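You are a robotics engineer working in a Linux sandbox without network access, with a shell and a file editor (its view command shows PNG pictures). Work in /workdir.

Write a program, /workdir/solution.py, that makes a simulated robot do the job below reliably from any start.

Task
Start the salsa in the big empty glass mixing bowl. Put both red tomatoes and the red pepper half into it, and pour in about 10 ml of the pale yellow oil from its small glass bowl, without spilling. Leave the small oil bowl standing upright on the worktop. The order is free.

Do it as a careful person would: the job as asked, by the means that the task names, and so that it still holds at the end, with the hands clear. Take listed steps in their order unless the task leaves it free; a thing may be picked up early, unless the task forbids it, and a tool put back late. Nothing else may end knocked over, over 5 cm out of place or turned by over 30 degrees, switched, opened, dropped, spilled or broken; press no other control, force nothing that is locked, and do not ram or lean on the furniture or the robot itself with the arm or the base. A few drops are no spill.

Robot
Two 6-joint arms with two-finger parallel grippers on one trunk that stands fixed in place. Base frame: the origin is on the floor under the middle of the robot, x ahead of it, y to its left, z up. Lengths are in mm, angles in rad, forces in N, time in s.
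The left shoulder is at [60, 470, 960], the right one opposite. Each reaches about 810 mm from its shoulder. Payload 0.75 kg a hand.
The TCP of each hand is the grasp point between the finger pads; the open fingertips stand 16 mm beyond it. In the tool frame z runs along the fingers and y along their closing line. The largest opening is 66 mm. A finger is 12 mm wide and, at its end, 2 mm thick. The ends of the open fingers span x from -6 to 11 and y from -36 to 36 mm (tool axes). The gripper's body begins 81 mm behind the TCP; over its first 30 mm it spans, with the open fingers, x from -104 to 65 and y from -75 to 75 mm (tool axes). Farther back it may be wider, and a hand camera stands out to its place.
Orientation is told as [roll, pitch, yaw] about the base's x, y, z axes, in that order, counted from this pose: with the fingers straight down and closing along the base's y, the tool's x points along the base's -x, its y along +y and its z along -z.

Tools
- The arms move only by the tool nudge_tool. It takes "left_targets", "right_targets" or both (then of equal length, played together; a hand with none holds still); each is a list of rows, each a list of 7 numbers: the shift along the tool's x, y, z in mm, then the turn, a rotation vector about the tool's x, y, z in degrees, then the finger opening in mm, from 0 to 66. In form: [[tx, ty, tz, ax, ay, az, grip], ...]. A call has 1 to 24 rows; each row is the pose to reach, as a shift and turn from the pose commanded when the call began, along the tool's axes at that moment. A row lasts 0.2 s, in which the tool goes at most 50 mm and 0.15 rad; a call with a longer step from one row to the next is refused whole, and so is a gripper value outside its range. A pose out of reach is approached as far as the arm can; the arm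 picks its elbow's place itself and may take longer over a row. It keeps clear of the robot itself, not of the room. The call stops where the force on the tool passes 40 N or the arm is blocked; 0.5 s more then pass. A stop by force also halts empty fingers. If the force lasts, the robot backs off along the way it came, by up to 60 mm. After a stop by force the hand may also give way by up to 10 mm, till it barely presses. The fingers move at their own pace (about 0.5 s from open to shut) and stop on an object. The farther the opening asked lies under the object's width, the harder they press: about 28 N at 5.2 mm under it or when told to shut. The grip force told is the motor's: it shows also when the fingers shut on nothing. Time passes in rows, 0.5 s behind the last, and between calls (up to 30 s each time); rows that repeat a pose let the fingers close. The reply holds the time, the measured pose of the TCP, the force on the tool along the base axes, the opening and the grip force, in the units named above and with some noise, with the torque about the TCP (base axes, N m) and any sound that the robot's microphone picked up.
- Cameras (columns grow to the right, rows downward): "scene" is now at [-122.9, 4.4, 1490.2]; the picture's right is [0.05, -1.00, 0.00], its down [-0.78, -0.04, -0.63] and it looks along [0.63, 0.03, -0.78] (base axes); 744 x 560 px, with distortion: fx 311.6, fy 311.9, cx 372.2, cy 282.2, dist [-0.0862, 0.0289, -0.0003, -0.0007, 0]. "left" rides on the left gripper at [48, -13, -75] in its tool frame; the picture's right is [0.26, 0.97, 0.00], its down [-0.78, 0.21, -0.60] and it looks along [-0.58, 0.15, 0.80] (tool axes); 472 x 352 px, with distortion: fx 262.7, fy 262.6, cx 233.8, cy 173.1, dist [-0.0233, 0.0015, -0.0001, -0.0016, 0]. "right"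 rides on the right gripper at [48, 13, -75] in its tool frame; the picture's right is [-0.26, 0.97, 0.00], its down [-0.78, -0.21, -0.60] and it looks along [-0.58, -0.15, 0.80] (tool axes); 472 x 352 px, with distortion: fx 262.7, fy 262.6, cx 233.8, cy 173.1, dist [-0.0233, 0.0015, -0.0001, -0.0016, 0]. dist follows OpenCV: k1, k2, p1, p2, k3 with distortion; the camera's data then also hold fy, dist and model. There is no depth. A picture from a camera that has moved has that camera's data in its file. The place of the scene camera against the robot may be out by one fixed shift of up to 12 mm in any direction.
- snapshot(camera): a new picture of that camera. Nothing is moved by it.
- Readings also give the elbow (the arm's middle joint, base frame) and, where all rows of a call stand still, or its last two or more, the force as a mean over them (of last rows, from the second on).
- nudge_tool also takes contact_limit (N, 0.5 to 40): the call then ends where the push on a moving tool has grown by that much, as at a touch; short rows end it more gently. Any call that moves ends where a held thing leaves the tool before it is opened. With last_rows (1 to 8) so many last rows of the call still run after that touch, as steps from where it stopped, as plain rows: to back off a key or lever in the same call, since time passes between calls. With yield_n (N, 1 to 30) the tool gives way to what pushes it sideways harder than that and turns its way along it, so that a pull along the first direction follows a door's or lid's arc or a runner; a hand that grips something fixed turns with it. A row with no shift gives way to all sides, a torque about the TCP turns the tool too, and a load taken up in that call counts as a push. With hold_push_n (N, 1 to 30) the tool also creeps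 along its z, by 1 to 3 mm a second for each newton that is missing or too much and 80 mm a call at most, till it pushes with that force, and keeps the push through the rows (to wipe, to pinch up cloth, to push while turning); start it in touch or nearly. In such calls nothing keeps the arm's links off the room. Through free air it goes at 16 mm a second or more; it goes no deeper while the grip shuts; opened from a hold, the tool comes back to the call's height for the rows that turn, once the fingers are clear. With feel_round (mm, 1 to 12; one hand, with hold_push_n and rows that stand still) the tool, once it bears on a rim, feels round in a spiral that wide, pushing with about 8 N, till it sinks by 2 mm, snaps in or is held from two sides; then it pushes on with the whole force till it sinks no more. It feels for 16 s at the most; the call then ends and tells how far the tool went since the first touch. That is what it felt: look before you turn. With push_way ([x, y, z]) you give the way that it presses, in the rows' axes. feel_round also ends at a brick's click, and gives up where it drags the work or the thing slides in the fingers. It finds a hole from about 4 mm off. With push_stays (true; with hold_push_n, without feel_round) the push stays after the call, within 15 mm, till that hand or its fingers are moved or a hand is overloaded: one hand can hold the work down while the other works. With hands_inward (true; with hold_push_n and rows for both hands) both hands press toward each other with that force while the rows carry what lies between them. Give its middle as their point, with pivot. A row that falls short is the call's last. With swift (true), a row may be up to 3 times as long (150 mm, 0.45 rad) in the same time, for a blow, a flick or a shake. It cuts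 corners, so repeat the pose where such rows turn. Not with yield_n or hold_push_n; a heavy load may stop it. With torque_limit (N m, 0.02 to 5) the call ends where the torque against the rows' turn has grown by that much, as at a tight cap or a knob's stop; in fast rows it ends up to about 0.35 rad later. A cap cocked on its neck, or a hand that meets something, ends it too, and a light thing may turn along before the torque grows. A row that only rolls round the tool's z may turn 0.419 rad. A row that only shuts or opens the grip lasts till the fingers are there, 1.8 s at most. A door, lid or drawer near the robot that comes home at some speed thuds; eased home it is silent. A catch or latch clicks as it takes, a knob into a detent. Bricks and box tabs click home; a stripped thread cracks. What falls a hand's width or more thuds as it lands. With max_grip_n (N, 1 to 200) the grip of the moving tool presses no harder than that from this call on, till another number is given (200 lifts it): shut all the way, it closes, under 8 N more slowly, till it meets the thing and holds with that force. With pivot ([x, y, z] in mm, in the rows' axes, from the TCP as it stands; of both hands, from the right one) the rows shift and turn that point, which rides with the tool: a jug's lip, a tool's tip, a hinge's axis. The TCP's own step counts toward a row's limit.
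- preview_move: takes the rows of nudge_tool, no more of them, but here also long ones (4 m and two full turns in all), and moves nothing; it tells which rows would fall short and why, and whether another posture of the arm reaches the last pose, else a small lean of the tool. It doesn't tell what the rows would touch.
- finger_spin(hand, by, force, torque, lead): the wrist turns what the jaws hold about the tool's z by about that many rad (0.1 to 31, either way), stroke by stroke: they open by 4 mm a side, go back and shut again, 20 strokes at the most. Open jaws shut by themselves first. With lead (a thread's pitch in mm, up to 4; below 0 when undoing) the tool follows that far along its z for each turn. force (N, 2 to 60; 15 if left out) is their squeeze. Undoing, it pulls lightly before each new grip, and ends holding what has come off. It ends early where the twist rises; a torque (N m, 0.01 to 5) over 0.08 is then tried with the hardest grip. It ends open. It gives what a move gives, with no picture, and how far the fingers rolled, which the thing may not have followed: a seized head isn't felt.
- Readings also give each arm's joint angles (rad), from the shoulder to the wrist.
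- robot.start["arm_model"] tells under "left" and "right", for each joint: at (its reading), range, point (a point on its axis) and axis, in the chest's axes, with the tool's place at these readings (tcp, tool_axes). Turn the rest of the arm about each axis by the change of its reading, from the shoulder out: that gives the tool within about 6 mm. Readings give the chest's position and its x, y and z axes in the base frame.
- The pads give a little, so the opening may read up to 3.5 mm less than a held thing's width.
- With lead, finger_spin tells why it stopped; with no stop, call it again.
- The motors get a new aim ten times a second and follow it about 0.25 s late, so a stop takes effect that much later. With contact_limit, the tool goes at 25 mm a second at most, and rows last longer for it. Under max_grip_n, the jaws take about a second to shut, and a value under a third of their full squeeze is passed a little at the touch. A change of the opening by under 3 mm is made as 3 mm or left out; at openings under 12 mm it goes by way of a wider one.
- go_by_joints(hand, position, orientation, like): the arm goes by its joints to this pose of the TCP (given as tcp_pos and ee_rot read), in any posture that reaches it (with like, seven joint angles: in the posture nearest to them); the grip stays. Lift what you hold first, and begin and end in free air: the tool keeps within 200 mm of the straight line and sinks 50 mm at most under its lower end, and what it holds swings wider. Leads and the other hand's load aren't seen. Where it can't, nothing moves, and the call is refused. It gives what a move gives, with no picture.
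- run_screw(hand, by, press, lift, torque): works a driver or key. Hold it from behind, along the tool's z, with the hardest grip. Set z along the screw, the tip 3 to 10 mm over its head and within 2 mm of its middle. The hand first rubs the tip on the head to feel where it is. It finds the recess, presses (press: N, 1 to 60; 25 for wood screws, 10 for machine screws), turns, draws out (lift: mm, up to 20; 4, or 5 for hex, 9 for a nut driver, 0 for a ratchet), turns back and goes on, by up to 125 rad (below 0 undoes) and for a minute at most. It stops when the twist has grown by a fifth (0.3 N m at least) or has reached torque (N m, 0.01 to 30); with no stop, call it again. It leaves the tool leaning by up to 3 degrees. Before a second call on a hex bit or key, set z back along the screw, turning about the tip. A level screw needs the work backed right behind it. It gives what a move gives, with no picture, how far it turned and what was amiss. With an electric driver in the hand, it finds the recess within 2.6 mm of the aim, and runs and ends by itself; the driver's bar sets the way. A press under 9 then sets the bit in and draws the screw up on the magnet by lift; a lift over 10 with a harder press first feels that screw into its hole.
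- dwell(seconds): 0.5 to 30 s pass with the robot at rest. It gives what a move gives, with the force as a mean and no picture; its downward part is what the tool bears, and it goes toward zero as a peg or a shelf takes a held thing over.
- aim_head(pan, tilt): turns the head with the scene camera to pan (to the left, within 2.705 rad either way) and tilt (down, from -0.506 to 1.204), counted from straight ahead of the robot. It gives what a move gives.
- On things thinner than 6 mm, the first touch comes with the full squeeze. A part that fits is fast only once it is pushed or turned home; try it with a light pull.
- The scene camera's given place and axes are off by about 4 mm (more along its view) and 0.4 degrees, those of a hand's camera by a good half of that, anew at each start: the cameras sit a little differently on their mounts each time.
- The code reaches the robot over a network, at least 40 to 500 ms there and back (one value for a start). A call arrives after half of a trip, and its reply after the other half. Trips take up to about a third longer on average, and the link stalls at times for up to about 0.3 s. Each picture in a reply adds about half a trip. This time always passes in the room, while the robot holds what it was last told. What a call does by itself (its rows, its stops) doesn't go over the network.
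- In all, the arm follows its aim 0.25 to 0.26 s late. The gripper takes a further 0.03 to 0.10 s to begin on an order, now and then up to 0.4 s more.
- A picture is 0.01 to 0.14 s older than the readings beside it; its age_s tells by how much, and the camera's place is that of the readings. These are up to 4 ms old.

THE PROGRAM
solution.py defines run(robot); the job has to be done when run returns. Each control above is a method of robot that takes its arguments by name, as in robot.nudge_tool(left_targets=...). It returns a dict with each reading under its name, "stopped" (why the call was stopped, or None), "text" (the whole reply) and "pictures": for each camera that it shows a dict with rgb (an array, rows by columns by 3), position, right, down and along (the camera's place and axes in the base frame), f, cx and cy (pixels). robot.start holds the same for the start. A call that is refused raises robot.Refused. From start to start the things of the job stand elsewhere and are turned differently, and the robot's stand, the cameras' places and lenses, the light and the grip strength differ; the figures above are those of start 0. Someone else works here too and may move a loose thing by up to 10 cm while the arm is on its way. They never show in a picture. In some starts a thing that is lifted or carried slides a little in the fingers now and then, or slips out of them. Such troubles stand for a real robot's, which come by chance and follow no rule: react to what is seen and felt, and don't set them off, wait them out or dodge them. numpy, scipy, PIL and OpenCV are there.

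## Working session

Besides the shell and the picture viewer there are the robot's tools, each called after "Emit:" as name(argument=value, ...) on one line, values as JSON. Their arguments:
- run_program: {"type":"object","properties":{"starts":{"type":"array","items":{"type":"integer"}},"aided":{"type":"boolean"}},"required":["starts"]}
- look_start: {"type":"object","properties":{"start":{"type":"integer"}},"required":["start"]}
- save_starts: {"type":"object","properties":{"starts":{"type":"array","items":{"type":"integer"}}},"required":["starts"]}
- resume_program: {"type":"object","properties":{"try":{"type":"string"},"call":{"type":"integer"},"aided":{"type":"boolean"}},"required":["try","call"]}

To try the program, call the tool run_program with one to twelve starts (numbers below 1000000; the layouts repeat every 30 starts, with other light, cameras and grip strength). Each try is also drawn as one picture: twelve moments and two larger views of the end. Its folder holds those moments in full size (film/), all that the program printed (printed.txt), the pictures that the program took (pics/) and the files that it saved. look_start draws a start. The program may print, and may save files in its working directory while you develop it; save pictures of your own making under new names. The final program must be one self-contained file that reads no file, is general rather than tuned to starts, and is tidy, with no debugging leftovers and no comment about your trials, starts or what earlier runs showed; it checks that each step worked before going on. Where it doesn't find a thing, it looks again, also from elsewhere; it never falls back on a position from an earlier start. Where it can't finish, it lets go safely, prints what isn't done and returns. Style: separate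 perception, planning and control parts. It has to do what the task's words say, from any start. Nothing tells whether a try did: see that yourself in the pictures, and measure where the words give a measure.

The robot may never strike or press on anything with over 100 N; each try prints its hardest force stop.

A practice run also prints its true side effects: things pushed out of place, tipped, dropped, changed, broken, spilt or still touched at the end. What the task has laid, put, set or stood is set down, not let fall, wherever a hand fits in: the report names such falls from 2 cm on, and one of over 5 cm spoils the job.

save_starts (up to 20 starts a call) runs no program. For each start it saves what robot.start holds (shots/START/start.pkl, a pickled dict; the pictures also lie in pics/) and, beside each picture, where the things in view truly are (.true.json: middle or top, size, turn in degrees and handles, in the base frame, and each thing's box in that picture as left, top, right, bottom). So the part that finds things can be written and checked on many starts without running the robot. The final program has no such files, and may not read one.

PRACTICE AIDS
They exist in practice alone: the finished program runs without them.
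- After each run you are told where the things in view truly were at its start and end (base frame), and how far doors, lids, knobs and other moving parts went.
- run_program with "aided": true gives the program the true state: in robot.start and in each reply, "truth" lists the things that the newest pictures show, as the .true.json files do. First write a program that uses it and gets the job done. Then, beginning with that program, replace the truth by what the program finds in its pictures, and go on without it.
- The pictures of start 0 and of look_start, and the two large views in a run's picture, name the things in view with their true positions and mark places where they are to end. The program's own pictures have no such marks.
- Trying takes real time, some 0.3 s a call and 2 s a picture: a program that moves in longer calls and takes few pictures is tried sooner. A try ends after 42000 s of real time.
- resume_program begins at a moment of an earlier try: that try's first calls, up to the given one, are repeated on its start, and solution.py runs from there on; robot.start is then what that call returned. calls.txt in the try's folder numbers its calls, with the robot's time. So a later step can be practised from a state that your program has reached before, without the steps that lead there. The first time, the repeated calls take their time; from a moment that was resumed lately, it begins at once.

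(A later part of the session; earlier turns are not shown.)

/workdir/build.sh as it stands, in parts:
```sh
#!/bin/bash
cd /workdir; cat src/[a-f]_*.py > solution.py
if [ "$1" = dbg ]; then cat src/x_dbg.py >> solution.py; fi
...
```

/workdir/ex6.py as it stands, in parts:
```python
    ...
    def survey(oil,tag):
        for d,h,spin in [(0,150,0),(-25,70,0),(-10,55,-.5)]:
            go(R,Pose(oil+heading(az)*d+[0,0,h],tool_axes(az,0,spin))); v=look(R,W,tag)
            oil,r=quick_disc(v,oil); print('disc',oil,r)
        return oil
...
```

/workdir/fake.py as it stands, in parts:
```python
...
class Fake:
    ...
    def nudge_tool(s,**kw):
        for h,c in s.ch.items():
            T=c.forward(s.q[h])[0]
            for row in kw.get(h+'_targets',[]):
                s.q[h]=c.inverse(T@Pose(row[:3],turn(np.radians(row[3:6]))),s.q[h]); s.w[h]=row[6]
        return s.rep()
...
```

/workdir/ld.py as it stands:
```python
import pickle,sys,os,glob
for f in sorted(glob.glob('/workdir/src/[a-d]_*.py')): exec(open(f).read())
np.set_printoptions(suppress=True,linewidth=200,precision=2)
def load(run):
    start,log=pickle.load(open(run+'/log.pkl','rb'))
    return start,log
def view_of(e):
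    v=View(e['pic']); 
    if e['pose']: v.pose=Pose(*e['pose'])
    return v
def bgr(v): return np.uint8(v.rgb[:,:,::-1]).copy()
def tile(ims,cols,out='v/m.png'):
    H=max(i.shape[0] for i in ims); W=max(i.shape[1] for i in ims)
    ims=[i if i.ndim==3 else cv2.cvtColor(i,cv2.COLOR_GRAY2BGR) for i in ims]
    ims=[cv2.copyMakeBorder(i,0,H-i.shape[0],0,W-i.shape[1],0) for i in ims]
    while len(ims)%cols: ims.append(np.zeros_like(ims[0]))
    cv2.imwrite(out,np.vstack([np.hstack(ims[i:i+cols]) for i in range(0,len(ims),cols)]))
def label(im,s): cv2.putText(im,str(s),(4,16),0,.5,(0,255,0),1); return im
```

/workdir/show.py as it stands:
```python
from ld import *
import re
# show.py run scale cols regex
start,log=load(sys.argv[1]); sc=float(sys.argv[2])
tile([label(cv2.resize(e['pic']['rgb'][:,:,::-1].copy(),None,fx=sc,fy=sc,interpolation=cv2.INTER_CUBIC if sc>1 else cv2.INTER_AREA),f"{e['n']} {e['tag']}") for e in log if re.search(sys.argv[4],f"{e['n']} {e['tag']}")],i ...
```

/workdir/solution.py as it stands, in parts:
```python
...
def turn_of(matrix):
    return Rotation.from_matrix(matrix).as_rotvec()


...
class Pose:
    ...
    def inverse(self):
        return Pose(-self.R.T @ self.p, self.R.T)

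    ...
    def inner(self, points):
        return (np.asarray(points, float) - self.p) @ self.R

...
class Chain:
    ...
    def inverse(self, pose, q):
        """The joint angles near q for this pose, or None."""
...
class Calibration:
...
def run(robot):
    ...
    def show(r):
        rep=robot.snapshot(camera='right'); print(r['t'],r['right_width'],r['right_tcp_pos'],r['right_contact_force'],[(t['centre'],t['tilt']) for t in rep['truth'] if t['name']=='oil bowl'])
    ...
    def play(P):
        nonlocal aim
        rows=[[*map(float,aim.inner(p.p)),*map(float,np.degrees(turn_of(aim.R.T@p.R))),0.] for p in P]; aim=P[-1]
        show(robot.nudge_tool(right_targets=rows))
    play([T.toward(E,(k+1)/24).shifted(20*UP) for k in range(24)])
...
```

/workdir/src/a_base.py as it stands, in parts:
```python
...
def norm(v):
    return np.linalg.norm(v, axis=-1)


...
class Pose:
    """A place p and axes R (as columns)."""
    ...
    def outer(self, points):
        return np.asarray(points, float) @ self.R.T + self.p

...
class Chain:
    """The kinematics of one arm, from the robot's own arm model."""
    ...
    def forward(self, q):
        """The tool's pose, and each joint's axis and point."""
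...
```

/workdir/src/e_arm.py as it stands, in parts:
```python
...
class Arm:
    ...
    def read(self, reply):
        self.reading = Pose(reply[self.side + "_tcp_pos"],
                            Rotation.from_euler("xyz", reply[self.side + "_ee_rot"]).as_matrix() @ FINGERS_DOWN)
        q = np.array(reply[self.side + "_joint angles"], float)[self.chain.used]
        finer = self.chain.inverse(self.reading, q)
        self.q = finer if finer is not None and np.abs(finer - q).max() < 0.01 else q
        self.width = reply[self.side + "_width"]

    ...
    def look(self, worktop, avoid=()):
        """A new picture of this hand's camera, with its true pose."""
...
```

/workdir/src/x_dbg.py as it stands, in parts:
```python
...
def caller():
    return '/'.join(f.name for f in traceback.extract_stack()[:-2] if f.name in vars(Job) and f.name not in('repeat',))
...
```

View /workdir/v/m.png

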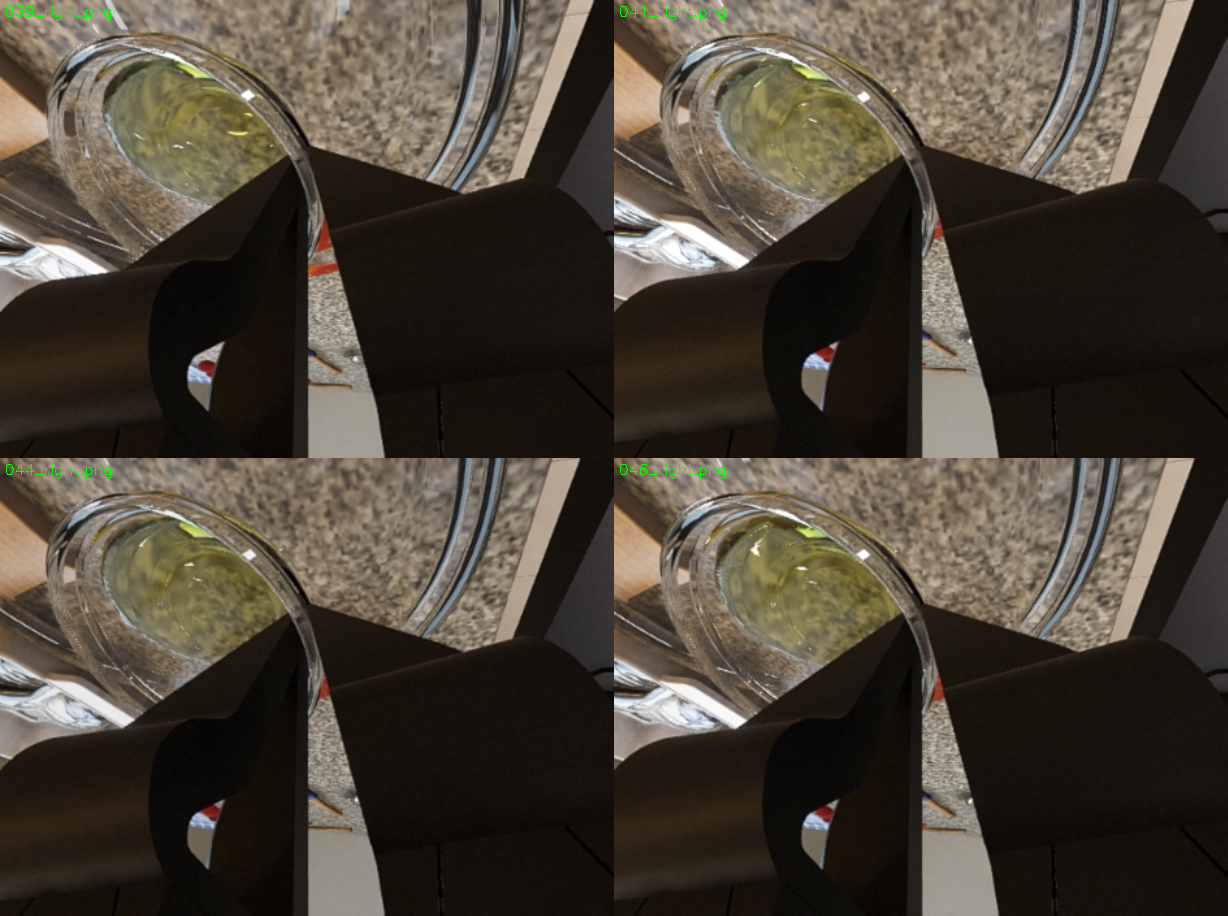

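```bash
cd /workdir && python3 - <<'EOF'
s=open('solution.py').read()
s=s.replace("show(robot.nudge_tool(right_targets=rows))","r=robot.nudge_tool(right_targets=rows); print(len(rows),r['stopped'],[l for l in r['text'].split('\\n') if not l.startswith(('left','right','chest','head'))]); show(r)")
open('solution.py','w').write(s)
EOF
cat runs/021_start8/calls.txt | tail -9
```

```text
29 46.2 s snapshot
30 47.6 s dwell
31 47.9 s snapshot
32 49.0 s nudge_tool
33 49.3 s snapshot
34 51.3 s dwell
35 51.5 s snapshot
36 55.5 s dwell
37 55.7 s snapshot
```

Emit:
resume_program(try="016_start8", call=29, aided=true)

```text
start 8: the program ran to its end; ended at 56 s after 8 calls; force stops 0; side effects: oil bowl is still touched; picture: runs/022_start8/film.png
truly, at the start (base frame, mm): tomato middle [399.0, 215.0, 923.0]; glass mixing bowl middle [407.0, 55.0, 949.0], turned 90.0 degrees; tomato middle [461.0, 306.0, 921.0]; red pepper half middle [418.0, -155.0, 916.0], turned -61.0 degrees; oil bowl middle [413.0, -314.0, 919.0], turned 74.0 degrees; speckled worktop top [690.0, 0.0, 900.0], turned -90.0 degrees; teaspoon middle [410.0, 700.0, 907.0], turned -82.0 degrees; pastry brush middle [490.0, 720.0, 906.0], turned -75.0 degrees; kitchen scale middle [490.0, -720.0, 909.0], turned -86.0 degrees; kitchen scale tare button middle [408.0, -781.0, 919.0], slid to -0.0 (shut 0.0, open 2.0)
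truly, at the end (base frame, mm): tomato middle [399.0, 215.0, 923.0]; glass mixing bowl middle [407.0, 55.0, 949.0], turned 90.0 degrees; tomato middle [461.0, 306.0, 921.0]; red pepper half middle [418.0, -155.0, 916.0], turned -61.0 degrees; oil bowl middle [391.0, 72.0, 1016.0], turned 131.0 degrees; speckled worktop top [690.0, 0.0, 900.0], turned -90.0 degrees; teaspoon middle [410.0, 700.0, 907.0], turned -82.0 degrees; spring onion middle [685.0, 44.0, 922.0], turned -159.0 degrees; spring onion middle [697.0, 30.0, 922.0], turned -152.0 degrees; pepper bowl middle [637.0, -158.0, 937.0], turned -90.0 degrees; chopping board middle [698.0, -50.0, 909.0], turned -78.0 degrees; paprika bowl middle [696.0, -93.0, 937.0], turned -90.0 degrees; pastry brush middle [490.0, 720.0, 906.0], turned -75.0 degrees; sea bream middle [712.0, 198.0, 920.0]; peeled onion middle [773.0, 19.0, 946.0], turned -90.0 degrees; baking dish middle [745.0, 246.0, 931.0], turned -82.0 degrees
truly, parts that move: kitchen scale tare button slides from 0 (shut) to 2 (open) mm: -0 at the start, -0 to -0 on the way, -0 at the end
47.6 2.3 [355.3, 61.9, 1021.3] [-9.5, -16.4, -5.8] [([390.0, 71.0, 1000.0], 17)]
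24 None ['t: 49.1']
49.1 2.3 [354.7, 61.9, 1037.4] [-9.3, -14.4, -5.2] [([390.0, 72.0, 1016.0], 18)]
51.3 2.3 [354.9, 61.4, 1037.3] [-6.2, -10.5, -2.7] [([390.0, 72.0, 1016.0], 18)]
55.5 2.3 [355.2, 61.4, 1037.3] [-4.2, -7.0, -1.4] [([391.0, 72.0, 1016.0], 18)]
```

```bash
cd /workdir && cat > t26.py <<'EOF'
from ld import *
start,log=load('runs/016_start8')
ch=Chain(start['arm_model']['right'],Pose([0,0,960],np.eye(3)))
print(ch.points,ch.axes,ch.reach,ch.wrist)
def spare(q): 
    T=ch.forward(np.array(q))[0]; return T.p,ch.reach-norm(T.outer(ch.wrist)-ch.shoulder)
for q3 in(0.03,.1,.2,.3,.4,.5,.6,.7,.8,.9,1,1.2): print(q3,spare([1,.7,q3,0,1.4,0])[1].round(1),end='; ')
print()
for e in log:
    if e['side']=='right' and e['n']<40: print(e['n'],e['q'],spare(e['q']),e['x'][:6])
print(spare([1.061, 0.798, 0.564, 0.007, 1.473, -0.651]))
print(spare([0.965, 0.567,  0.946, 0.293, 1.155, -0.761]))
EOF
python3 t26.py
```

```text
[[  60.  -470.   912. ]
 [  60.  -470.   960. ]
 [  17.3 -470.  1262.9]
 [ 207.  -470.  1326.3]
 [ 301.8 -470.  1358. ]
 [ 301.  -470.1 1253.3]] [[ 0.    0.    1.  ]
 [-0.    1.    0.  ]
 [-0.    1.    0.  ]
 [ 0.95  0.    0.32]
 [ 0.    1.   -0.  ]
 [-0.01 -0.   -1.  ]] 605.8686821167738 [  -0.09   -0.   -199.71]
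0.03 2.1; 0.1 0.7; 0.2 0.0; 0.3 0.8; 0.4 3.2; 0.5 7.0; 0.6 12.3; 0.7 19.1; 0.8 27.4; 0.9 37.2; 1 48.3; 1.2 74.8; 
3 [ 0.   -0.34  1.58 -0.    1.9  -0.  ] (array([ 300.38, -470.3 , 1158.29]), np.float64(140.12282202959506)) [-0.03 -0.   -0.    0.02 -0.03  0.07]
7 [ 0.43  0.39  1.13 -0.03  1.95 -0.46] (array([ 428.95, -305.26, 1039.56]), np.float64(64.8439165606303)) [-0.01  0.   -0.    0.02 -0.03  0.09]
10 [ 0.42  0.41  1.12 -0.02  1.95 -0.48] (array([ 434.01, -307.81, 1037.64]), np.float64(63.03278996378299)) [-0.    0.   -0.    0.02 -0.03  0.09]
15 [ 0.7   0.12  1.73 -0.33  1.34  0.01] (array([ 387.6 , -275.53,  976.45]), np.float64(170.68451340115047)) [-0.    0.    0.    0.02 -0.03  0.09]
17 [ 0.67  0.16  1.81 -0.34  1.22  0.03] (array([ 394.09, -284.23,  940.02]), np.float64(187.23124507545748)) [-0.    0.   -0.    0.02 -0.03  0.09]
21 [ 0.67  0.09  1.51 -0.32  1.59 -0.09] (array([ 393.44, -284.03, 1057.45]), np.float64(125.66424305902683)) [-0.    0.   -0.    0.02 -0.03  0.09]
25 [ 1.16  0.72  0.54 -0.29  1.77 -0.67] (array([ 329.07,   10.09, 1048.32]), np.float64(8.984043079011713)) [-0.    0.   -0.    0.02 -0.03  0.1 ]
28 [ 1.08  0.82  0.45 -0.04  1.56 -0.65] (array([ 354.6,   61.8, 1021.1]), np.float64(4.683956159213835)) [ 0.    0.   -0.    0.02 -0.03  0.1 ]
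39 [ 0.67  0.07  1.5  -0.32  1.58 -0.09] (array([ 394.58, -284.49, 1063.18]), np.float64(125.2059669921561)) [ 0.    0.   -0.    0.02 -0.03  0.1 ]
(array([356.55,  63.34, 998.62]), np.float64(10.203434025838533))
(array([ 359.15,   54.6 , 1028.51]), np.float64(42.081291499122585))
```

```bash
cd /workdir && cp runs/016_start8/solution.py solution.py && cat >> solution.py <<'EOF'
_play=Arm.play
def play(arm,aims,**o):
    if arm.robot.n>=22 and arm.side=='right':
        q=arm.q
        print('PLAY from q',q.round(3),'sag',arm.sag.round(3),'fr',arm.friction.round(3))
        for a in [arm.aim]+aims:
            q2=arm.chain.inverse(a,q); q=q if q2 is None else q2
            print('    ',a.p.round(1),None if q2 is None else q2.round(3).tolist())
        rows=[[*map(float, arm.aim.inner(aim.p)), *map(float, np.degrees(turn_of(arm.aim.R.T @ aim.R))), 0.] for aim in aims[:24]]
        if caller().endswith('tip_oil_bowl') and len(aims)>24 and arm.robot.n>26:
            print('ROWS',rows)
            print(arm.robot.r.preview_move(right_targets=rows)['text'])
            _play(arm,aims[:24]); print(arm.robot.rep['text']); arm.look(JOB[0].survey.worktop); raise SystemExit
    _play(arm,aims,**o)
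Arm.play=play
JOB=[]
_init=Job.__init__
def init(s,r): JOB.append(s); _init(s,r)
Job.__init__=init
_run2=run
def run(robot):
    try: _run2(robot)
    except SystemExit: pass
EOF
```

```text
(no output)
```

Emit:
run_program(starts=[8], aided=true)

```text
start 8: the program ran to its end; ended at 91 s after 49 calls; force stops 0; side effects: none; picture: runs/023_start8/film.png
truly, at the start (base frame, mm): tomato middle [399.0, 215.0, 923.0]; glass mixing bowl middle [407.0, 55.0, 949.0], turned 90.0 degrees; tomato middle [461.0, 306.0, 921.0]; red pepper half middle [418.0, -155.0, 916.0], turned -61.0 degrees; oil bowl middle [413.0, -314.0, 919.0], turned 74.0 degrees; speckled worktop top [690.0, 0.0, 900.0], turned -90.0 degrees; teaspoon middle [410.0, 700.0, 907.0], turned -82.0 degrees; pastry brush middle [490.0, 720.0, 906.0], turned -75.0 degrees; kitchen scale middle [490.0, -720.0, 909.0], turned -86.0 degrees; kitchen scale tare button middle [408.0, -781.0, 919.0], slid to -0.0 (shut 0.0, open 2.0)
truly, at the end (base frame, mm): tomato middle [399.0, 215.0, 923.0]; glass mixing bowl middle [407.0, 55.0, 949.0], turned 90.0 degrees; tomato middle [461.0, 306.0, 921.0]; red pepper half middle [418.0, -155.0, 916.0], turned -61.0 degrees; oil bowl middle [414.0, -314.0, 919.0], turned 73.0 degrees; speckled worktop top [690.0, 0.0, 900.0], turned -90.0 degrees; pepper bowl middle [637.0, -158.0, 937.0], turned -90.0 degrees; stock cube middle [629.0, -94.0, 923.0], turned -90.0 degrees; teaspoon middle [410.0, 700.0, 907.0], turned -82.0 degrees; paprika bowl middle [696.0, -93.0, 937.0], turned -90.0 degrees; pastry brush middle [490.0, 720.0, 906.0], turned -75.0 degrees; chopping board middle [698.0, -50.0, 909.0], turned -78.0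 degrees; salt bowl middle [777.0, -123.0, 937.0], turned -90.0 degrees; yellow pepper half middle [707.0, -1.0, 933.0], turned -162.0 degrees; spring onion middle [697.0, 30.0, 922.0], turned -152.0 degrees; spring onion middle [685.0, 44.0, 922.0], turned -159.0 degrees
truly, parts that move: kitchen scale tare button slides from 0 (shut) to 2 (open) mm: -0 at the start, -0 to -0 on the way, -0 at the end
down r [ 397. -282.  949.] lean 0.30 calls 1 err [0.6 1.3 0.4] [0.3 0.2 0.1] w 2.3 F 6
PLAY from q [ 0.67  0.15  1.79 -0.33  1.25  0.01] sag [-0.   -0.02 -0.01  0.01 -0.    0.  ] fr [0.   0.02 0.01 0.01 0.   0.  ]
     [ 393.4 -283.5  946.9] [0.672, 0.155, 1.794, -0.332, 1.247, 0.015]
     [ 393.4 -283.4  946.1] [0.672, 0.156, 1.795, -0.332, 1.245, 0.015]
     [ 393.3 -283.6  944.4] [0.673, 0.157, 1.799, -0.333, 1.24, 0.018]
     [ 393.2 -283.9  942. ] [0.673, 0.16, 1.805, -0.335, 1.232, 0.022]
     [ 393.  -284.2  939.5] [0.673, 0.162, 1.811, -0.338, 1.225, 0.026]
     [ 392.9 -284.4  937.1] [0.674, 0.164, 1.816, -0.34, 1.218, 0.03]
     [ 392.8 -284.6  935.4] [0.674, 0.166, 1.82, -0.342, 1.213, 0.033]
     [ 392.7 -284.7  934.6] [0.674, 0.167, 1.822, -0.342, 1.21, 0.034]
     [ 392.7 -284.7  934.6] [0.674, 0.167, 1.822, -0.342, 1.21, 0.034]
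[46 87s] go put_down r [ 397. -282.  937.] lean 0.30 calls 1 err [0.6 0.1 1.2] [-0.  -0.1 -0. ] w 2.3 F 12
PLAY from q [ 0.67  0.16  1.81 -0.34  1.22  0.03] sag [-0.   -0.01 -0.    0.01 -0.    0.  ] fr [0.   0.02 0.01 0.01 0.   0.  ]
     [ 392.7 -284.7  934.6] [0.674, 0.167, 1.822, -0.342, 1.21, 0.034]
     [ 392.7 -284.7  934.6] [0.674, 0.167, 1.822, -0.342, 1.21, 0.034]
     [ 392.7 -284.7  934.6] [0.674, 0.167, 1.822, -0.342, 1.21, 0.034]
     [ 392.7 -284.7  934.6] [0.674, 0.167, 1.822, -0.342, 1.21, 0.034]
[47] grip 22 None -> 22.2 0.1
PLAY from q [ 0.68  0.16  1.82 -0.35  1.21  0.03] sag [-0.   -0.01 -0.    0.01 -0.    0.  ] fr [0.   0.02 0.01 0.01 0.   0.  ]
     [ 392.7 -284.7  934.6] [0.674, 0.167, 1.822, -0.342, 1.21, 0.034]
     [ 395.5 -278.2  957.8] [0.678, 0.126, 1.793, -0.33, 1.226, 0.028]
     [ 393.6 -276.4  965.9] [0.684, 0.116, 1.777, -0.326, 1.252, 0.024]
     [ 390.6 -273.7  978. ] [0.694, 0.103, 1.752, -0.32, 1.292, 0.02]
     [ 387.7 -271.   990.2] [0.704, 0.091, 1.725, -0.315, 1.332, 0.016]
     [ 386.  -269.8 1002.7] [0.709, 0.08, 1.696, -0.312, 1.372, 0.008]
     [ 385.6 -270.1 1015.4] [0.708, 0.071, 1.664, -0.309, 1.411, -0.005]
     [ 385.1 -270.5 1028.2] [0.708, 0.063, 1.631, -0.307, 1.45, -0.017]
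     [ 384.7 -270.8 1041. ] [0.708, 0.057, 1.596, -0.305, 1.489, -0.03]
     [ 384.4 -271.  1049.5] [0.708, 0.054, 1.571, -0.305, 1.516, -0.038]
     [ 384.2 -271.2 1053.7] [0.708, 0.052, 1.559, -0.304, 1.529, -0.042]
     [ 384.2 -271.2 1053.7] [0.708, 0.052, 1.559, -0.304, 1.529, -0.042]
[48 91s] go put_down r [ 388. -272. 1037.] lean 0.30 calls 1 err [0.  3.  3.9] [ 0.8 -0.7 -0.1] w 22.2 F 8
```

```bash
cd /workdir && d=$(ls -d runs/*start8 | tail -1); echo $d; grep -v ROWS $d/printed.txt | tail -120 | cut -c1-220
```

```text
runs/023_start8
right_ee_rot: [-0.11, -0.55, 1.718]
right_contact_force: [16.5, 25.0, 5.6]
right_wrist_torque: [-0.36, 0.1, 0.06]
right_width: 2.3
right_finger_force: 32.9
right_joint angles: [0.962, 0.55, 0.0, 0.949, 0.305, 1.169, -0.777]
right_elbow: [179.1, -299.8, 1184.9]
right joints allow a turn about the tool's z of: [3.84, -2.269]
chest position: [-0.0, -0.1, 960.0]
chest axes: [[1.0, 0.0, 0.0], [0.0, 1.0, 0.0], [0.0, 0.0, 1.0]]
head pan, tilt: [0.002, 0.75]
[38] look r True upd [-0.8  0.1  1.4] [-0.2  0.1  0.1] scale 1.0025+-0.0030
PLAY from q [ 0.96  0.56  0.93  0.3   1.18 -0.77] sag [-0.01 -0.03  0.    0.01  0.   -0.  ] fr [0.   0.02 0.   0.01 0.01 0.  ]
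     [ 354.6   48.3 1065. ] [0.955, 0.502, 0.956, 0.327, 1.161, -0.788]
     [ 354.6   51.5 1046.4] [0.966, 0.546, 0.925, 0.297, 1.191, -0.768]
     [ 354.5   52.6 1044.1] [0.972, 0.557, 0.908, 0.278, 1.204, -0.761]
     [ 354.4   53.7 1042. ] [0.982, 0.573, 0.88, 0.248, 1.226, -0.747]
     [ 354.2   54.2 1040.9] [0.991, 0.588, 0.85, 0.218, 1.253, -0.733]
     [ 354.1   54.8 1039.7] [1.0, 0.605, 0.819, 0.189, 1.28, -0.72]
     [ 353.9   55.4 1038.5] [1.01, 0.622, 0.785, 0.16, 1.309, -0.708]
     [ 353.8   55.9 1037.3] [1.019, 0.64, 0.751, 0.133, 1.338, -0.698]
     [ 353.6   56.4 1036. ] [1.028, 0.66, 0.715, 0.106, 1.369, -0.688]
     [ 353.5   56.8 1034.8] [1.037, 0.681, 0.676, 0.08, 1.402, -0.68]
     [ 353.3   57.3 1033.5] [1.045, 0.704, 0.634, 0.054, 1.436, -0.674]
     [ 353.2   57.7 1032.3] [1.054, 0.729, 0.588, 0.029, 1.471, -0.668]
     [ 353.1   58.  1031. ] [1.063, 0.756, 0.537, 0.005, 1.51, -0.664]
     [ 353.    58.3 1030.1] [1.068, 0.778, 0.498, -0.012, 1.539, -0.663]
     [ 352.9   58.4 1029.7] [1.071, 0.788, 0.478, -0.02, 1.553, -0.662]
     [ 352.9   58.4 1029.7] [1.071, 0.788, 0.478, -0.02, 1.553, -0.662]
[39 67s] go tip_oil_bowl r [ 352.   63. 1024.] lean 0.34 calls 1 err [-0.3 -3.4  3.6] [-0.  -0.1  0.3] w 2.3 F 33
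PLAY from q [ 1.07  0.78  0.51 -0.02  1.54 -0.67] sag [-0.   -0.02 -0.01  0.01  0.01  0.  ] fr [0.   0.02 0.01 0.01 0.01 0.  ]
     [ 352.9   58.4 1029.7] [1.071, 0.789, 0.478, -0.02, 1.554, -0.662]
     [ 347.5   48.4 1051.1] [1.079, 0.732, 0.512, -0.044, 1.572, -0.66]
     [ 342.9   40.7 1054.1] [1.096, 0.72, 0.516, -0.091, 1.612, -0.657]
     [ 336.4   29.1 1059. ] [1.12, 0.705, 0.523, -0.159, 1.67, -0.657]
     [ 331.7   17.2 1065.3] [1.138, 0.693, 0.524, -0.218, 1.728, -0.676]
     [ 328.6    9.3 1069.5] [1.151, 0.684, 0.527, -0.257, 1.765, -0.684]
     [ 327.     5.3 1071.6] [1.157, 0.679, 0.53, -0.276, 1.783, -0.689]
     [ 327.     5.3 1071.6] [1.157, 0.679, 0.53, -0.276, 1.783, -0.689]
[41 72s] go put_down r [ 329.   14. 1049.] lean 0.30 calls 1 err [-2.  -1.  -0.3] [-0.6  0.2 -0.2] w 2.3 F 34
PLAY from q [ 1.16  0.73  0.52 -0.28  1.78 -0.69] sag [-0.01 -0.03 -0.    0.01 -0.    0.  ] fr [0.   0.03 0.01 0.01 0.   0.01]
     [ 327.     5.3 1071.6] [1.157, 0.679, 0.53, -0.276, 1.783, -0.689]
     [ 330.9    0.8 1071.7] [1.148, 0.657, 0.571, -0.277, 1.763, -0.666]
     [ 332.5   -6.8 1071.6] [1.14, 0.618, 0.642, -0.278, 1.736, -0.64]
     [ 335.   -18.2 1071.4] [1.128, 0.568, 0.729, -0.281, 1.705, -0.605]
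     [ 337.4  -29.6 1071.2] [1.116, 0.526, 0.803, -0.284, 1.682, -0.572]
     [ 339.8  -40.9 1071.1] [1.103, 0.487, 0.868, -0.286, 1.662, -0.54]
     [ 342.3  -52.3 1070.9] [1.089, 0.452, 0.926, -0.289, 1.646, -0.509]
     [ 344.7  -63.6 1070.8] [1.075, 0.42, 0.979, -0.291, 1.633, -0.48]
     [ 347.1  -74.9 1070.7] [1.061, 0.39, 1.027, -0.294, 1.621, -0.452]
     [ 349.5  -86.2 1070.5] [1.046, 0.361, 1.072, -0.296, 1.611, -0.425]
     [ 351.9  -97.5 1070.4] [1.03, 0.335, 1.113, -0.298, 1.603, -0.398]
     [ 354.2 -108.8 1070.3] [1.014, 0.309, 1.152, -0.3, 1.596, -0.373]
     [ 356.6 -120.1 1070.2] [0.997, 0.285, 1.189, -0.301, 1.589, -0.348]
     [ 359.  -131.4 1070.1] [0.98, 0.262, 1.223, -0.303, 1.584, -0.325]
     [ 361.4 -142.6 1070. ] [0.962, 0.24, 1.255, -0.304, 1.58, -0.302]
     [ 363.7 -153.9 1070. ] [0.943, 0.218, 1.285, -0.305, 1.576, -0.28]
     [ 366.1 -165.1 1069.9] [0.924, 0.198, 1.314, -0.307, 1.573, -0.259]
     [ 368.4 -176.4 1069.8] [0.903, 0.179, 1.341, -0.307, 1.57, -0.239]
     [ 370.8 -187.6 1069.8] [0.883, 0.161, 1.366, -0.308, 1.568, -0.22]
     [ 373.1 -198.8 1069.8] [0.861, 0.143, 1.389, -0.309, 1.566, -0.201]
     [ 375.4 -210.  1069.7] [0.839, 0.127, 1.411, -0.31, 1.565, -0.184]
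     [ 377.8 -221.2 1069.7] [0.816, 0.111, 1.432, -0.31, 1.564, -0.167]
     [ 380.1 -232.4 1069.7] [0.792, 0.096, 1.451, -0.31, 1.564, -0.151]
     [ 382.4 -243.6 1069.7] [0.768, 0.083, 1.469, -0.311, 1.563, -0.136]
     [ 384.7 -254.8 1069.8] [0.743, 0.07, 1.485, -0.311, 1.563, -0.122]
     [ 387.1 -265.9 1069.8] [0.717, 0.058, 1.5, -0.311, 1.563, -0.108]
     [ 389.4 -277.1 1069.9] [0.691, 0.047, 1.514, -0.311, 1.564, -0.095]
     [ 390.9 -284.5 1069.9] [0.673, 0.04, 1.522, -0.311, 1.564, -0.087]
     [ 391.7 -288.2 1069.9] [0.664, 0.036, 1.526, -0.311, 1.564, -0.083]
     [ 391.7 -288.2 1069.9] [0.664, 0.036, 1.526, -0.311, 1.564, -0.083]
[43 80s] go put_down r [ 397. -282. 1055.] lean 0.30 calls 2 err [-2.5 -2.2  6.2] [ 0.7 -0.9 -0.5] w 2.3 F 6
[44] look r True upd [ 2.3  0.9 -0.6] [-0.   0.2 -0. ] scale 1.0018+-0.0027
PLAY from q [ 0.67  0.07  1.52 -0.32  1.57 -0.08] sag [-0.01 -0.01 -0.01  0.01 -0.   -0.  ] fr [0.   0.02 0.01 0.01 0.   0.  ]
     [ 391.7 -288.2 1069.9] [0.664, 0.036, 1.526, -0.311, 1.564, -0.083]
     [ 391.7 -288.3 1068.2] [0.663, 0.036, 1.532, -0.311, 1.559, -0.081]
     [ 394.7 -285.9 1046.7] [0.664, 0.076, 1.555, -0.311, 1.537, -0.074]
     [ 394.7 -285.9 1035.6] [0.664, 0.079, 1.587, -0.312, 1.504, -0.065]
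     [ 394.7 -285.8 1024.5] [0.664, 0.085, 1.618, -0.313, 1.471, -0.055]
     [ 393.6 -283.9 1013.4] [0.67, 0.091, 1.647, -0.315, 1.438, -0.045]
     [ 393.6 -283.8 1002.4] [0.671, 0.099, 1.675, -0.317, 1.406, -0.036]
     [ 393.6 -283.7  991.3] [0.671, 0.107, 1.701, -0.319, 1.374, -0.026]
     [ 393.5 -283.7  980.2] [0.671, 0.117, 1.726, -0.322, 1.342, -0.016]
     [ 393.5 -283.6  969.1] [0.672, 0.129, 1.75, -0.325, 1.31, -0.006]
     [ 393.5 -283.5  958. ] [0.672, 0.141, 1.772, -0.328, 1.279, 0.004]
     [ 393.4 -283.5  950.6] [0.672, 0.15, 1.787, -0.33, 1.258, 0.011]
     [ 393.4 -283.5  946.9] [0.672, 0.155, 1.794, -0.332, 1.247, 0.015]
     [ 393.4 -283.5  946.9] [0.672, 0.155, 1.794, -0.332, 1.247, 0.015]
[45 84s] go put_down r [ 397. -282.  949.] lean 0.30 calls 1 err [0.6 1.3 0.4] [0.3 0.2 0.1] w 2.3 F 6
PLAY from q [ 0.67  0.15  1.79 -0.33  1.25  0.01] sag [-0.   -0.02 -0.01  0.01 -0.    0.  ] fr [0.   0.02 0.01 0.01 0.   0.  ]
     [ 393.4 -283.5  946.9] [0.672, 0.155, 1.794, -0.332, 1.247, 0.015]
     [ 393.4 -283.4  946.1] [0.672, 0.156, 1.795, -0.332, 1.245, 0.015]
     [ 393.3 -283.6  944.4] [0.673, 0.157, 1.799, -0.333, 1.24, 0.018]
     [ 393.2 -283.9  942. ] [0.673, 0.16, 1.805, -0.335, 1.232, 0.022]
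     [ 393.  -284.2  939.5] [0.673, 0.162, 1.811, -0.338, 1.225, 0.026]
     [ 392.9 -284.4  937.1] [0.674, 0.164, 1.816, -0.34, 1.218, 0.03]
     [ 392.8 -284.6  935.4] [0.674, 0.166, 1.82, -0.342, 1.213, 0.033]
     [ 392.7 -284.7  934.6] [0.674, 0.167, 1.822, -0.342, 1.21, 0.034]
     [ 392.7 -284.7  934.6] [0.674, 0.167, 1.822, -0.342, 1.21, 0.034]
[46 87s] go put_down r [ 397. -282.  937.] lean 0.30 calls 1 err [0.6 0.1 1.2] [-0.  -0.1 -0. ] w 2.3 F 12
PLAY from q [ 0.67  0.16  1.81 -0.34  1.22  0.03] sag [-0.   -0.01 -0.    0.01 -0.    0.  ] fr [0.   0.02 0.01 0.01 0.   0.  ]
     [ 392.7 -284.7  934.6] [0.674, 0.167, 1.822, -0.342, 1.21, 0.034]
     [ 392.7 -284.7  934.6] [0.674, 0.167, 1.822, -0.342, 1.21, 0.034]
     [ 392.7 -284.7  934.6] [0.674, 0.167, 1.822, -0.342, 1.21, 0.034]
     [ 392.7 -284.7  934.6] [0.674, 0.167, 1.822, -0.342, 1.21, 0.034]
[47] grip 22 None -> 22.2 0.1
PLAY from q [ 0.68  0.16  1.82 -0.35  1.21  0.03] sag [-0.   -0.01 -0.    0.01 -0.    0.  ] fr [0.   0.02 0.01 0.01 0.   0.  ]
     [ 392.7 -284.7  934.6] [0.674, 0.167, 1.822, -0.342, 1.21, 0.034]
     [ 395.5 -278.2  957.8] [0.678, 0.126, 1.793, -0.33, 1.226, 0.028]
     [ 393.6 -276.4  965.9] [0.684, 0.116, 1.777, -0.326, 1.252, 0.024]
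     [ 390.6 -273.7  978. ] [0.694, 0.103, 1.752, -0.32, 1.292, 0.02]
     [ 387.7 -271.   990.2] [0.704, 0.091, 1.725, -0.315, 1.332, 0.016]
     [ 386.  -269.8 1002.7] [0.709, 0.08, 1.696, -0.312, 1.372, 0.008]
     [ 385.6 -270.1 1015.4] [0.708, 0.071, 1.664, -0.309, 1.411, -0.005]
     [ 385.1 -270.5 1028.2] [0.708, 0.063, 1.631, -0.307, 1.45, -0.017]
     [ 384.7 -270.8 1041. ] [0.708, 0.057, 1.596, -0.305, 1.489, -0.03]
     [ 384.4 -271.  1049.5] [0.708, 0.054, 1.571, -0.305, 1.516, -0.038]
     [ 384.2 -271.2 1053.7] [0.708, 0.052, 1.559, -0.304, 1.529, -0.042]
     [ 384.2 -271.2 1053.7] [0.708, 0.052, 1.559, -0.304, 1.529, -0.042]
[48 91s] go put_down r [ 388. -272. 1037.] lean 0.30 calls 1 err [0.  3.  3.9] [ 0.8 -0.7 -0.1] w 22.2 F 8
```

```bash
cd /workdir && grep -v ROWS runs/023_start8/printed.txt | awk '/PLAY/{c++} c>=1' | head -135 | cut -c1-200 | awk 'NR>34'; python3 show.py runs/023_start8 1 3 '^(2[5-9]|3[0-9]) pour'
```

```text
     [ 353.5 -101.7 1056.4] [1.023, 0.348, 1.138, -0.299, 1.602, -0.385]
     [ 351.   -90.5 1056.3] [1.039, 0.373, 1.1, -0.297, 1.608, -0.41]
     [ 348.4  -79.3 1056.1] [1.055, 0.399, 1.06, -0.295, 1.615, -0.435]
     [ 345.8  -68.  1056. ] [1.07, 0.427, 1.016, -0.293, 1.623, -0.462]
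     [ 343.3  -56.8 1055.8] [1.084, 0.456, 0.97, -0.29, 1.633, -0.49]
     [ 340.7  -45.6 1055.6] [1.098, 0.487, 0.919, -0.288, 1.645, -0.518]
     [ 338.1  -34.4 1055.5] [1.111, 0.521, 0.863, -0.285, 1.659, -0.548]
     [ 335.5  -23.1 1055.3] [1.124, 0.557, 0.802, -0.282, 1.677, -0.579]
     [ 332.9  -11.9 1055.1] [1.136, 0.598, 0.732, -0.279, 1.698, -0.612]
     [ 330.2   -0.7 1054.9] [1.148, 0.644, 0.65, -0.276, 1.725, -0.646]
     [ 328.5    6.7 1054.8] [1.155, 0.68, 0.585, -0.274, 1.748, -0.67]
     [ 327.6   10.5 1054.7] [1.159, 0.701, 0.548, -0.274, 1.761, -0.683]
     [ 327.6   10.5 1054.7] [1.159, 0.701, 0.548, -0.274, 1.761, -0.683]
[27 44s] go tip_oil_bowl r [ 328.   13. 1055.] lean 0.30 calls 2 err [ 0.8  0.  -5. ] [-0.5  0.1  0.1] w 2.3 F 32
[28] look r True upd [-0.3  0.7 -0.6] [-0.1  0.  -0. ] scale 1.0041+-0.0031
   survey True bowl [410.  56.] oil [ 420. -315.] [('tom', 402, 216), ('pep', 425, -153), ('tom', 462, 307)]
PLAY from q [ 1.16  0.7   0.57 -0.28  1.75 -0.68] sag [-0.   -0.01 -0.01  0.01  0.   -0.  ] fr [0.   0.02 0.01 0.   0.01 0.  ]
     [ 327.6   10.5 1054.7] [1.159, 0.701, 0.548, -0.274, 1.761, -0.683]
     [ 331.9   12.5 1053.7] [1.151, 0.703, 0.549, -0.266, 1.743, -0.68]
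     [ 333.1   15.5 1052.1] [1.146, 0.706, 0.547, -0.251, 1.729, -0.677]
     [ 334.9   20.  1049.5] [1.139, 0.711, 0.545, -0.228, 1.707, -0.672]
     [ 336.8   24.5 1047. ] [1.132, 0.716, 0.545, -0.206, 1.685, -0.668]
     [ 338.6   29.  1044.5] [1.125, 0.721, 0.544, -0.183, 1.662, -0.664]
     [ 340.4   33.5 1042. ] [1.118, 0.725, 0.545, -0.161, 1.639, -0.66]
     [ 342.4   37.9 1039.5] [1.111, 0.731, 0.543, -0.138, 1.617, -0.658]
     [ 344.9   42.3 1037.2] [1.102, 0.74, 0.535, -0.114, 1.598, -0.658]
     [ 347.3   46.8 1034.9] [1.094, 0.749, 0.528, -0.09, 1.58, -0.658]
     [ 349.7   51.2 1032.7] [1.086, 0.759, 0.521, -0.066, 1.561, -0.658]
     [ 352.1   55.6 1030.4] [1.078, 0.768, 0.513, -0.042, 1.542, -0.659]
     [ 353.7   58.5 1028.9] [1.072, 0.775, 0.509, -0.026, 1.529, -0.662]
     [ 354.5   60.  1028.1] [1.07, 0.778, 0.506, -0.018, 1.523, -0.662]
     [ 354.5   60.  1028.1] [1.07, 0.778, 0.506, -0.018, 1.523, -0.662]
PLAY from q [ 1.08  0.79  0.5  -0.04  1.53 -0.66] sag [-0.   -0.03  0.    0.01 -0.   -0.  ] fr [0.   0.01 0.   0.01 0.01 0.  ]
     [ 354.5   60.  1028.1] [1.07, 0.778, 0.506, -0.018, 1.523, -0.662]
     [ 351.9   56.2 1041.7] [1.067, 0.742, 0.53, -0.007, 1.52, -0.664]
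     [ 351.9   56.2 1041.7] [1.067, 0.742, 0.53, -0.007, 1.52, -0.664]
PLAY from q [ 1.07  0.79  0.52 -0.02  1.53 -0.66] sag [-0.   -0.03  0.    0.01 -0.   -0.  ] fr [0.   0.01 0.   0.01 0.01 0.  ]
     [ 351.9   56.2 1041.7] [1.067, 0.742, 0.53, -0.007, 1.52, -0.664]
     [ 353.4   54.2 1045.9] [1.067, 0.733, 0.533, -0.02, 1.52, -0.665]
     [ 353.4   54.2 1045.9] [1.067, 0.733, 0.533, -0.02, 1.52, -0.665]
PLAY from q [ 1.07  0.79  0.52 -0.02  1.53 -0.67] sag [-0.   -0.04  0.01  0.01 -0.   -0.  ] fr [0.   0.02 0.01 0.01 0.01 0.  ]
     [ 353.4   54.2 1045.9] [1.067, 0.733, 0.533, -0.02, 1.52, -0.665]
     [ 354.8   53.  1046.7] [1.064, 0.732, 0.533, -0.02, 1.521, -0.668]
     [ 350.    55.2 1049.6] [1.073, 0.726, 0.535, -0.021, 1.52, -0.662]
     [ 349.4   55.2 1051. ] [1.074, 0.724, 0.534, -0.021, 1.521, -0.661]
     [ 349.4   55.2 1051. ] [1.074, 0.724, 0.534, -0.021, 1.521, -0.661]
PLAY from q [ 1.08  0.78  0.52 -0.03  1.54 -0.66] sag [-0.01 -0.04  0.01  0.01 -0.   -0.  ] fr [0.   0.02 0.01 0.01 0.01 0.  ]
     [ 349.4   55.2 1051. ] [1.074, 0.724, 0.535, -0.021, 1.52, -0.661]
     [ 347.4   55.4 1050.5] [1.073, 0.721, 0.54, -0.009, 1.521, -0.661]
     [ 347.4   55.4 1050.5] [1.073, 0.721, 0.54, -0.009, 1.521, -0.661]
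[34 55s] go tip_oil_bowl r [ 352.   63. 1024.] lean 0.34 calls 5 err [-1.3 -0.6 -0.9] [-0.2  0.1  0.1] w 2.3 F 38
[35] look r True upd [-1.6 -0.8  1.5] [ 0.  -0.1  0. ] scale 1.0028+-0.0030
   survey True bowl [406.  56.] oil [ 420. -315.] [('tom', 402, 216), ('pep', 425, -153), ('tom', 462, 307)]
PLAY from q [ 1.08  0.77  0.54 -0.03  1.52 -0.66] sag [-0.01 -0.03  0.    0.01  0.   -0.  ] fr [0.   0.02 0.   0.01 0.01 0.  ]
     [ 347.4   55.4 1050.5] [1.073, 0.721, 0.541, -0.009, 1.52, -0.661]
     [ 350.2   53.7 1050.5] [1.066, 0.716, 0.55, -0.005, 1.513, -0.662]
     [ 350.5   53.7 1050.9] [1.063, 0.707, 0.566, 0.003, 1.5, -0.667]
     [ 350.9   53.6 1051.5] [1.058, 0.695, 0.589, 0.016, 1.482, -0.668]
     [ 351.3   53.5 1052.2] [1.053, 0.683, 0.61, 0.029, 1.463, -0.67]
     [ 351.7   53.4 1052.8] [1.048, 0.672, 0.63, 0.042, 1.446, -0.673]
     [ 352.1   53.4 1053.4] [1.043, 0.662, 0.65, 0.056, 1.429, -0.676]
     [ 352.5   53.3 1054.1] [1.038, 0.652, 0.668, 0.069, 1.412, -0.679]
     [ 352.9   53.3 1054.7] [1.033, 0.643, 0.686, 0.082, 1.396, -0.682]
     [ 353.3   53.2 1055.3] [1.028, 0.633, 0.703, 0.096, 1.38, -0.686]
     [ 353.4   52.9 1056. ] [1.024, 0.622, 0.723, 0.11, 1.363, -0.69]
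     [ 353.5   52.6 1056.6] [1.019, 0.612, 0.743, 0.124, 1.347, -0.695]
     [ 353.6   52.3 1057.3] [1.014, 0.601, 0.762, 0.138, 1.33, -0.7]
     [ 353.7   52.  1058. ] [1.009, 0.592, 0.78, 0.153, 1.315, -0.705]
     [ 353.7   51.7 1058.6] [1.004, 0.582, 0.798, 0.167, 1.299, -0.711]
     [ 353.8   51.4 1059.3] [1.0, 0.573, 0.815, 0.182, 1.284, -0.717]
     [ 353.9   51.1 1060. ] [0.995, 0.564, 0.832, 0.197, 1.269, -0.723]
     [ 353.9   50.8 1060.6] [0.99, 0.556, 0.848, 0.213, 1.255, -0.73]
     [ 354.    50.4 1061.2] [0.985, 0.547, 0.865, 0.228, 1.24, -0.737]
     [ 354.1   50.1 1061.9] [0.98, 0.539, 0.881, 0.244, 1.226, -0.745]
     [ 354.2   49.7 1062.5] [0.975, 0.531, 0.897, 0.26, 1.213, -0.753]
     [ 354.3   49.3 1063.1] [0.97, 0.523, 0.912, 0.276, 1.199, -0.761]
     [ 354.4   49.  1063.7] [0.965, 0.516, 0.927, 0.293, 1.186, -0.77]
     [ 354.5   48.6 1064.4] [0.96, 0.509, 0.941, 0.31, 1.174, -0.779]
     [ 354.6   48.3 1065. ] [0.955, 0.502, 0.956, 0.327, 1.161, -0.788]
     [ 354.6   48.  1065.4] [0.952, 0.497, 0.965, 0.338, 1.153, -0.794]
     [ 354.7   47.9 1065.6] [0.95, 0.495, 0.97, 0.344, 1.149, -0.797]
     [ 354.7   47.9 1065.6] [0.95, 0.495, 0.97, 0.344, 1.149, -0.797]
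every row is in reach
t: 62.8
left_tcp_pos: [299.7, 469.6, 1157.7]
left_ee_rot: [0.001, 0.011, 0.0]
left_contact_force: [-0.1, -0.1, -0.2]
left_wrist_torque: [0.01, 0.02, 0.0]
left_width: 65.9
left_finger_force: 0.1
left_joint angles: [0.003, -0.335, 0.0, 1.587, -0.002, 1.902, 0.002]
left_elbow: [17.0, 470.0, 1263.1]
right_tcp_pos: [356.2, 51.6, 1036.9]
right_ee_rot: [-0.11, -0.55, 1.718]
right_contact_force: [16.5, 25.0, 5.6]
right_wrist_torque: [-0.36, 0.1, 0.06]
right_width: 2.3
right_finger_force: 32.9
right_joint angles: [0.962, 0.55, 0.0, 0.949, 0.305, 1.169, -0.777]
right_elbow: [179.1, -299.8, 1184.9]
right joints allow a turn about the tool's z of: [3.84, -2.269]
```

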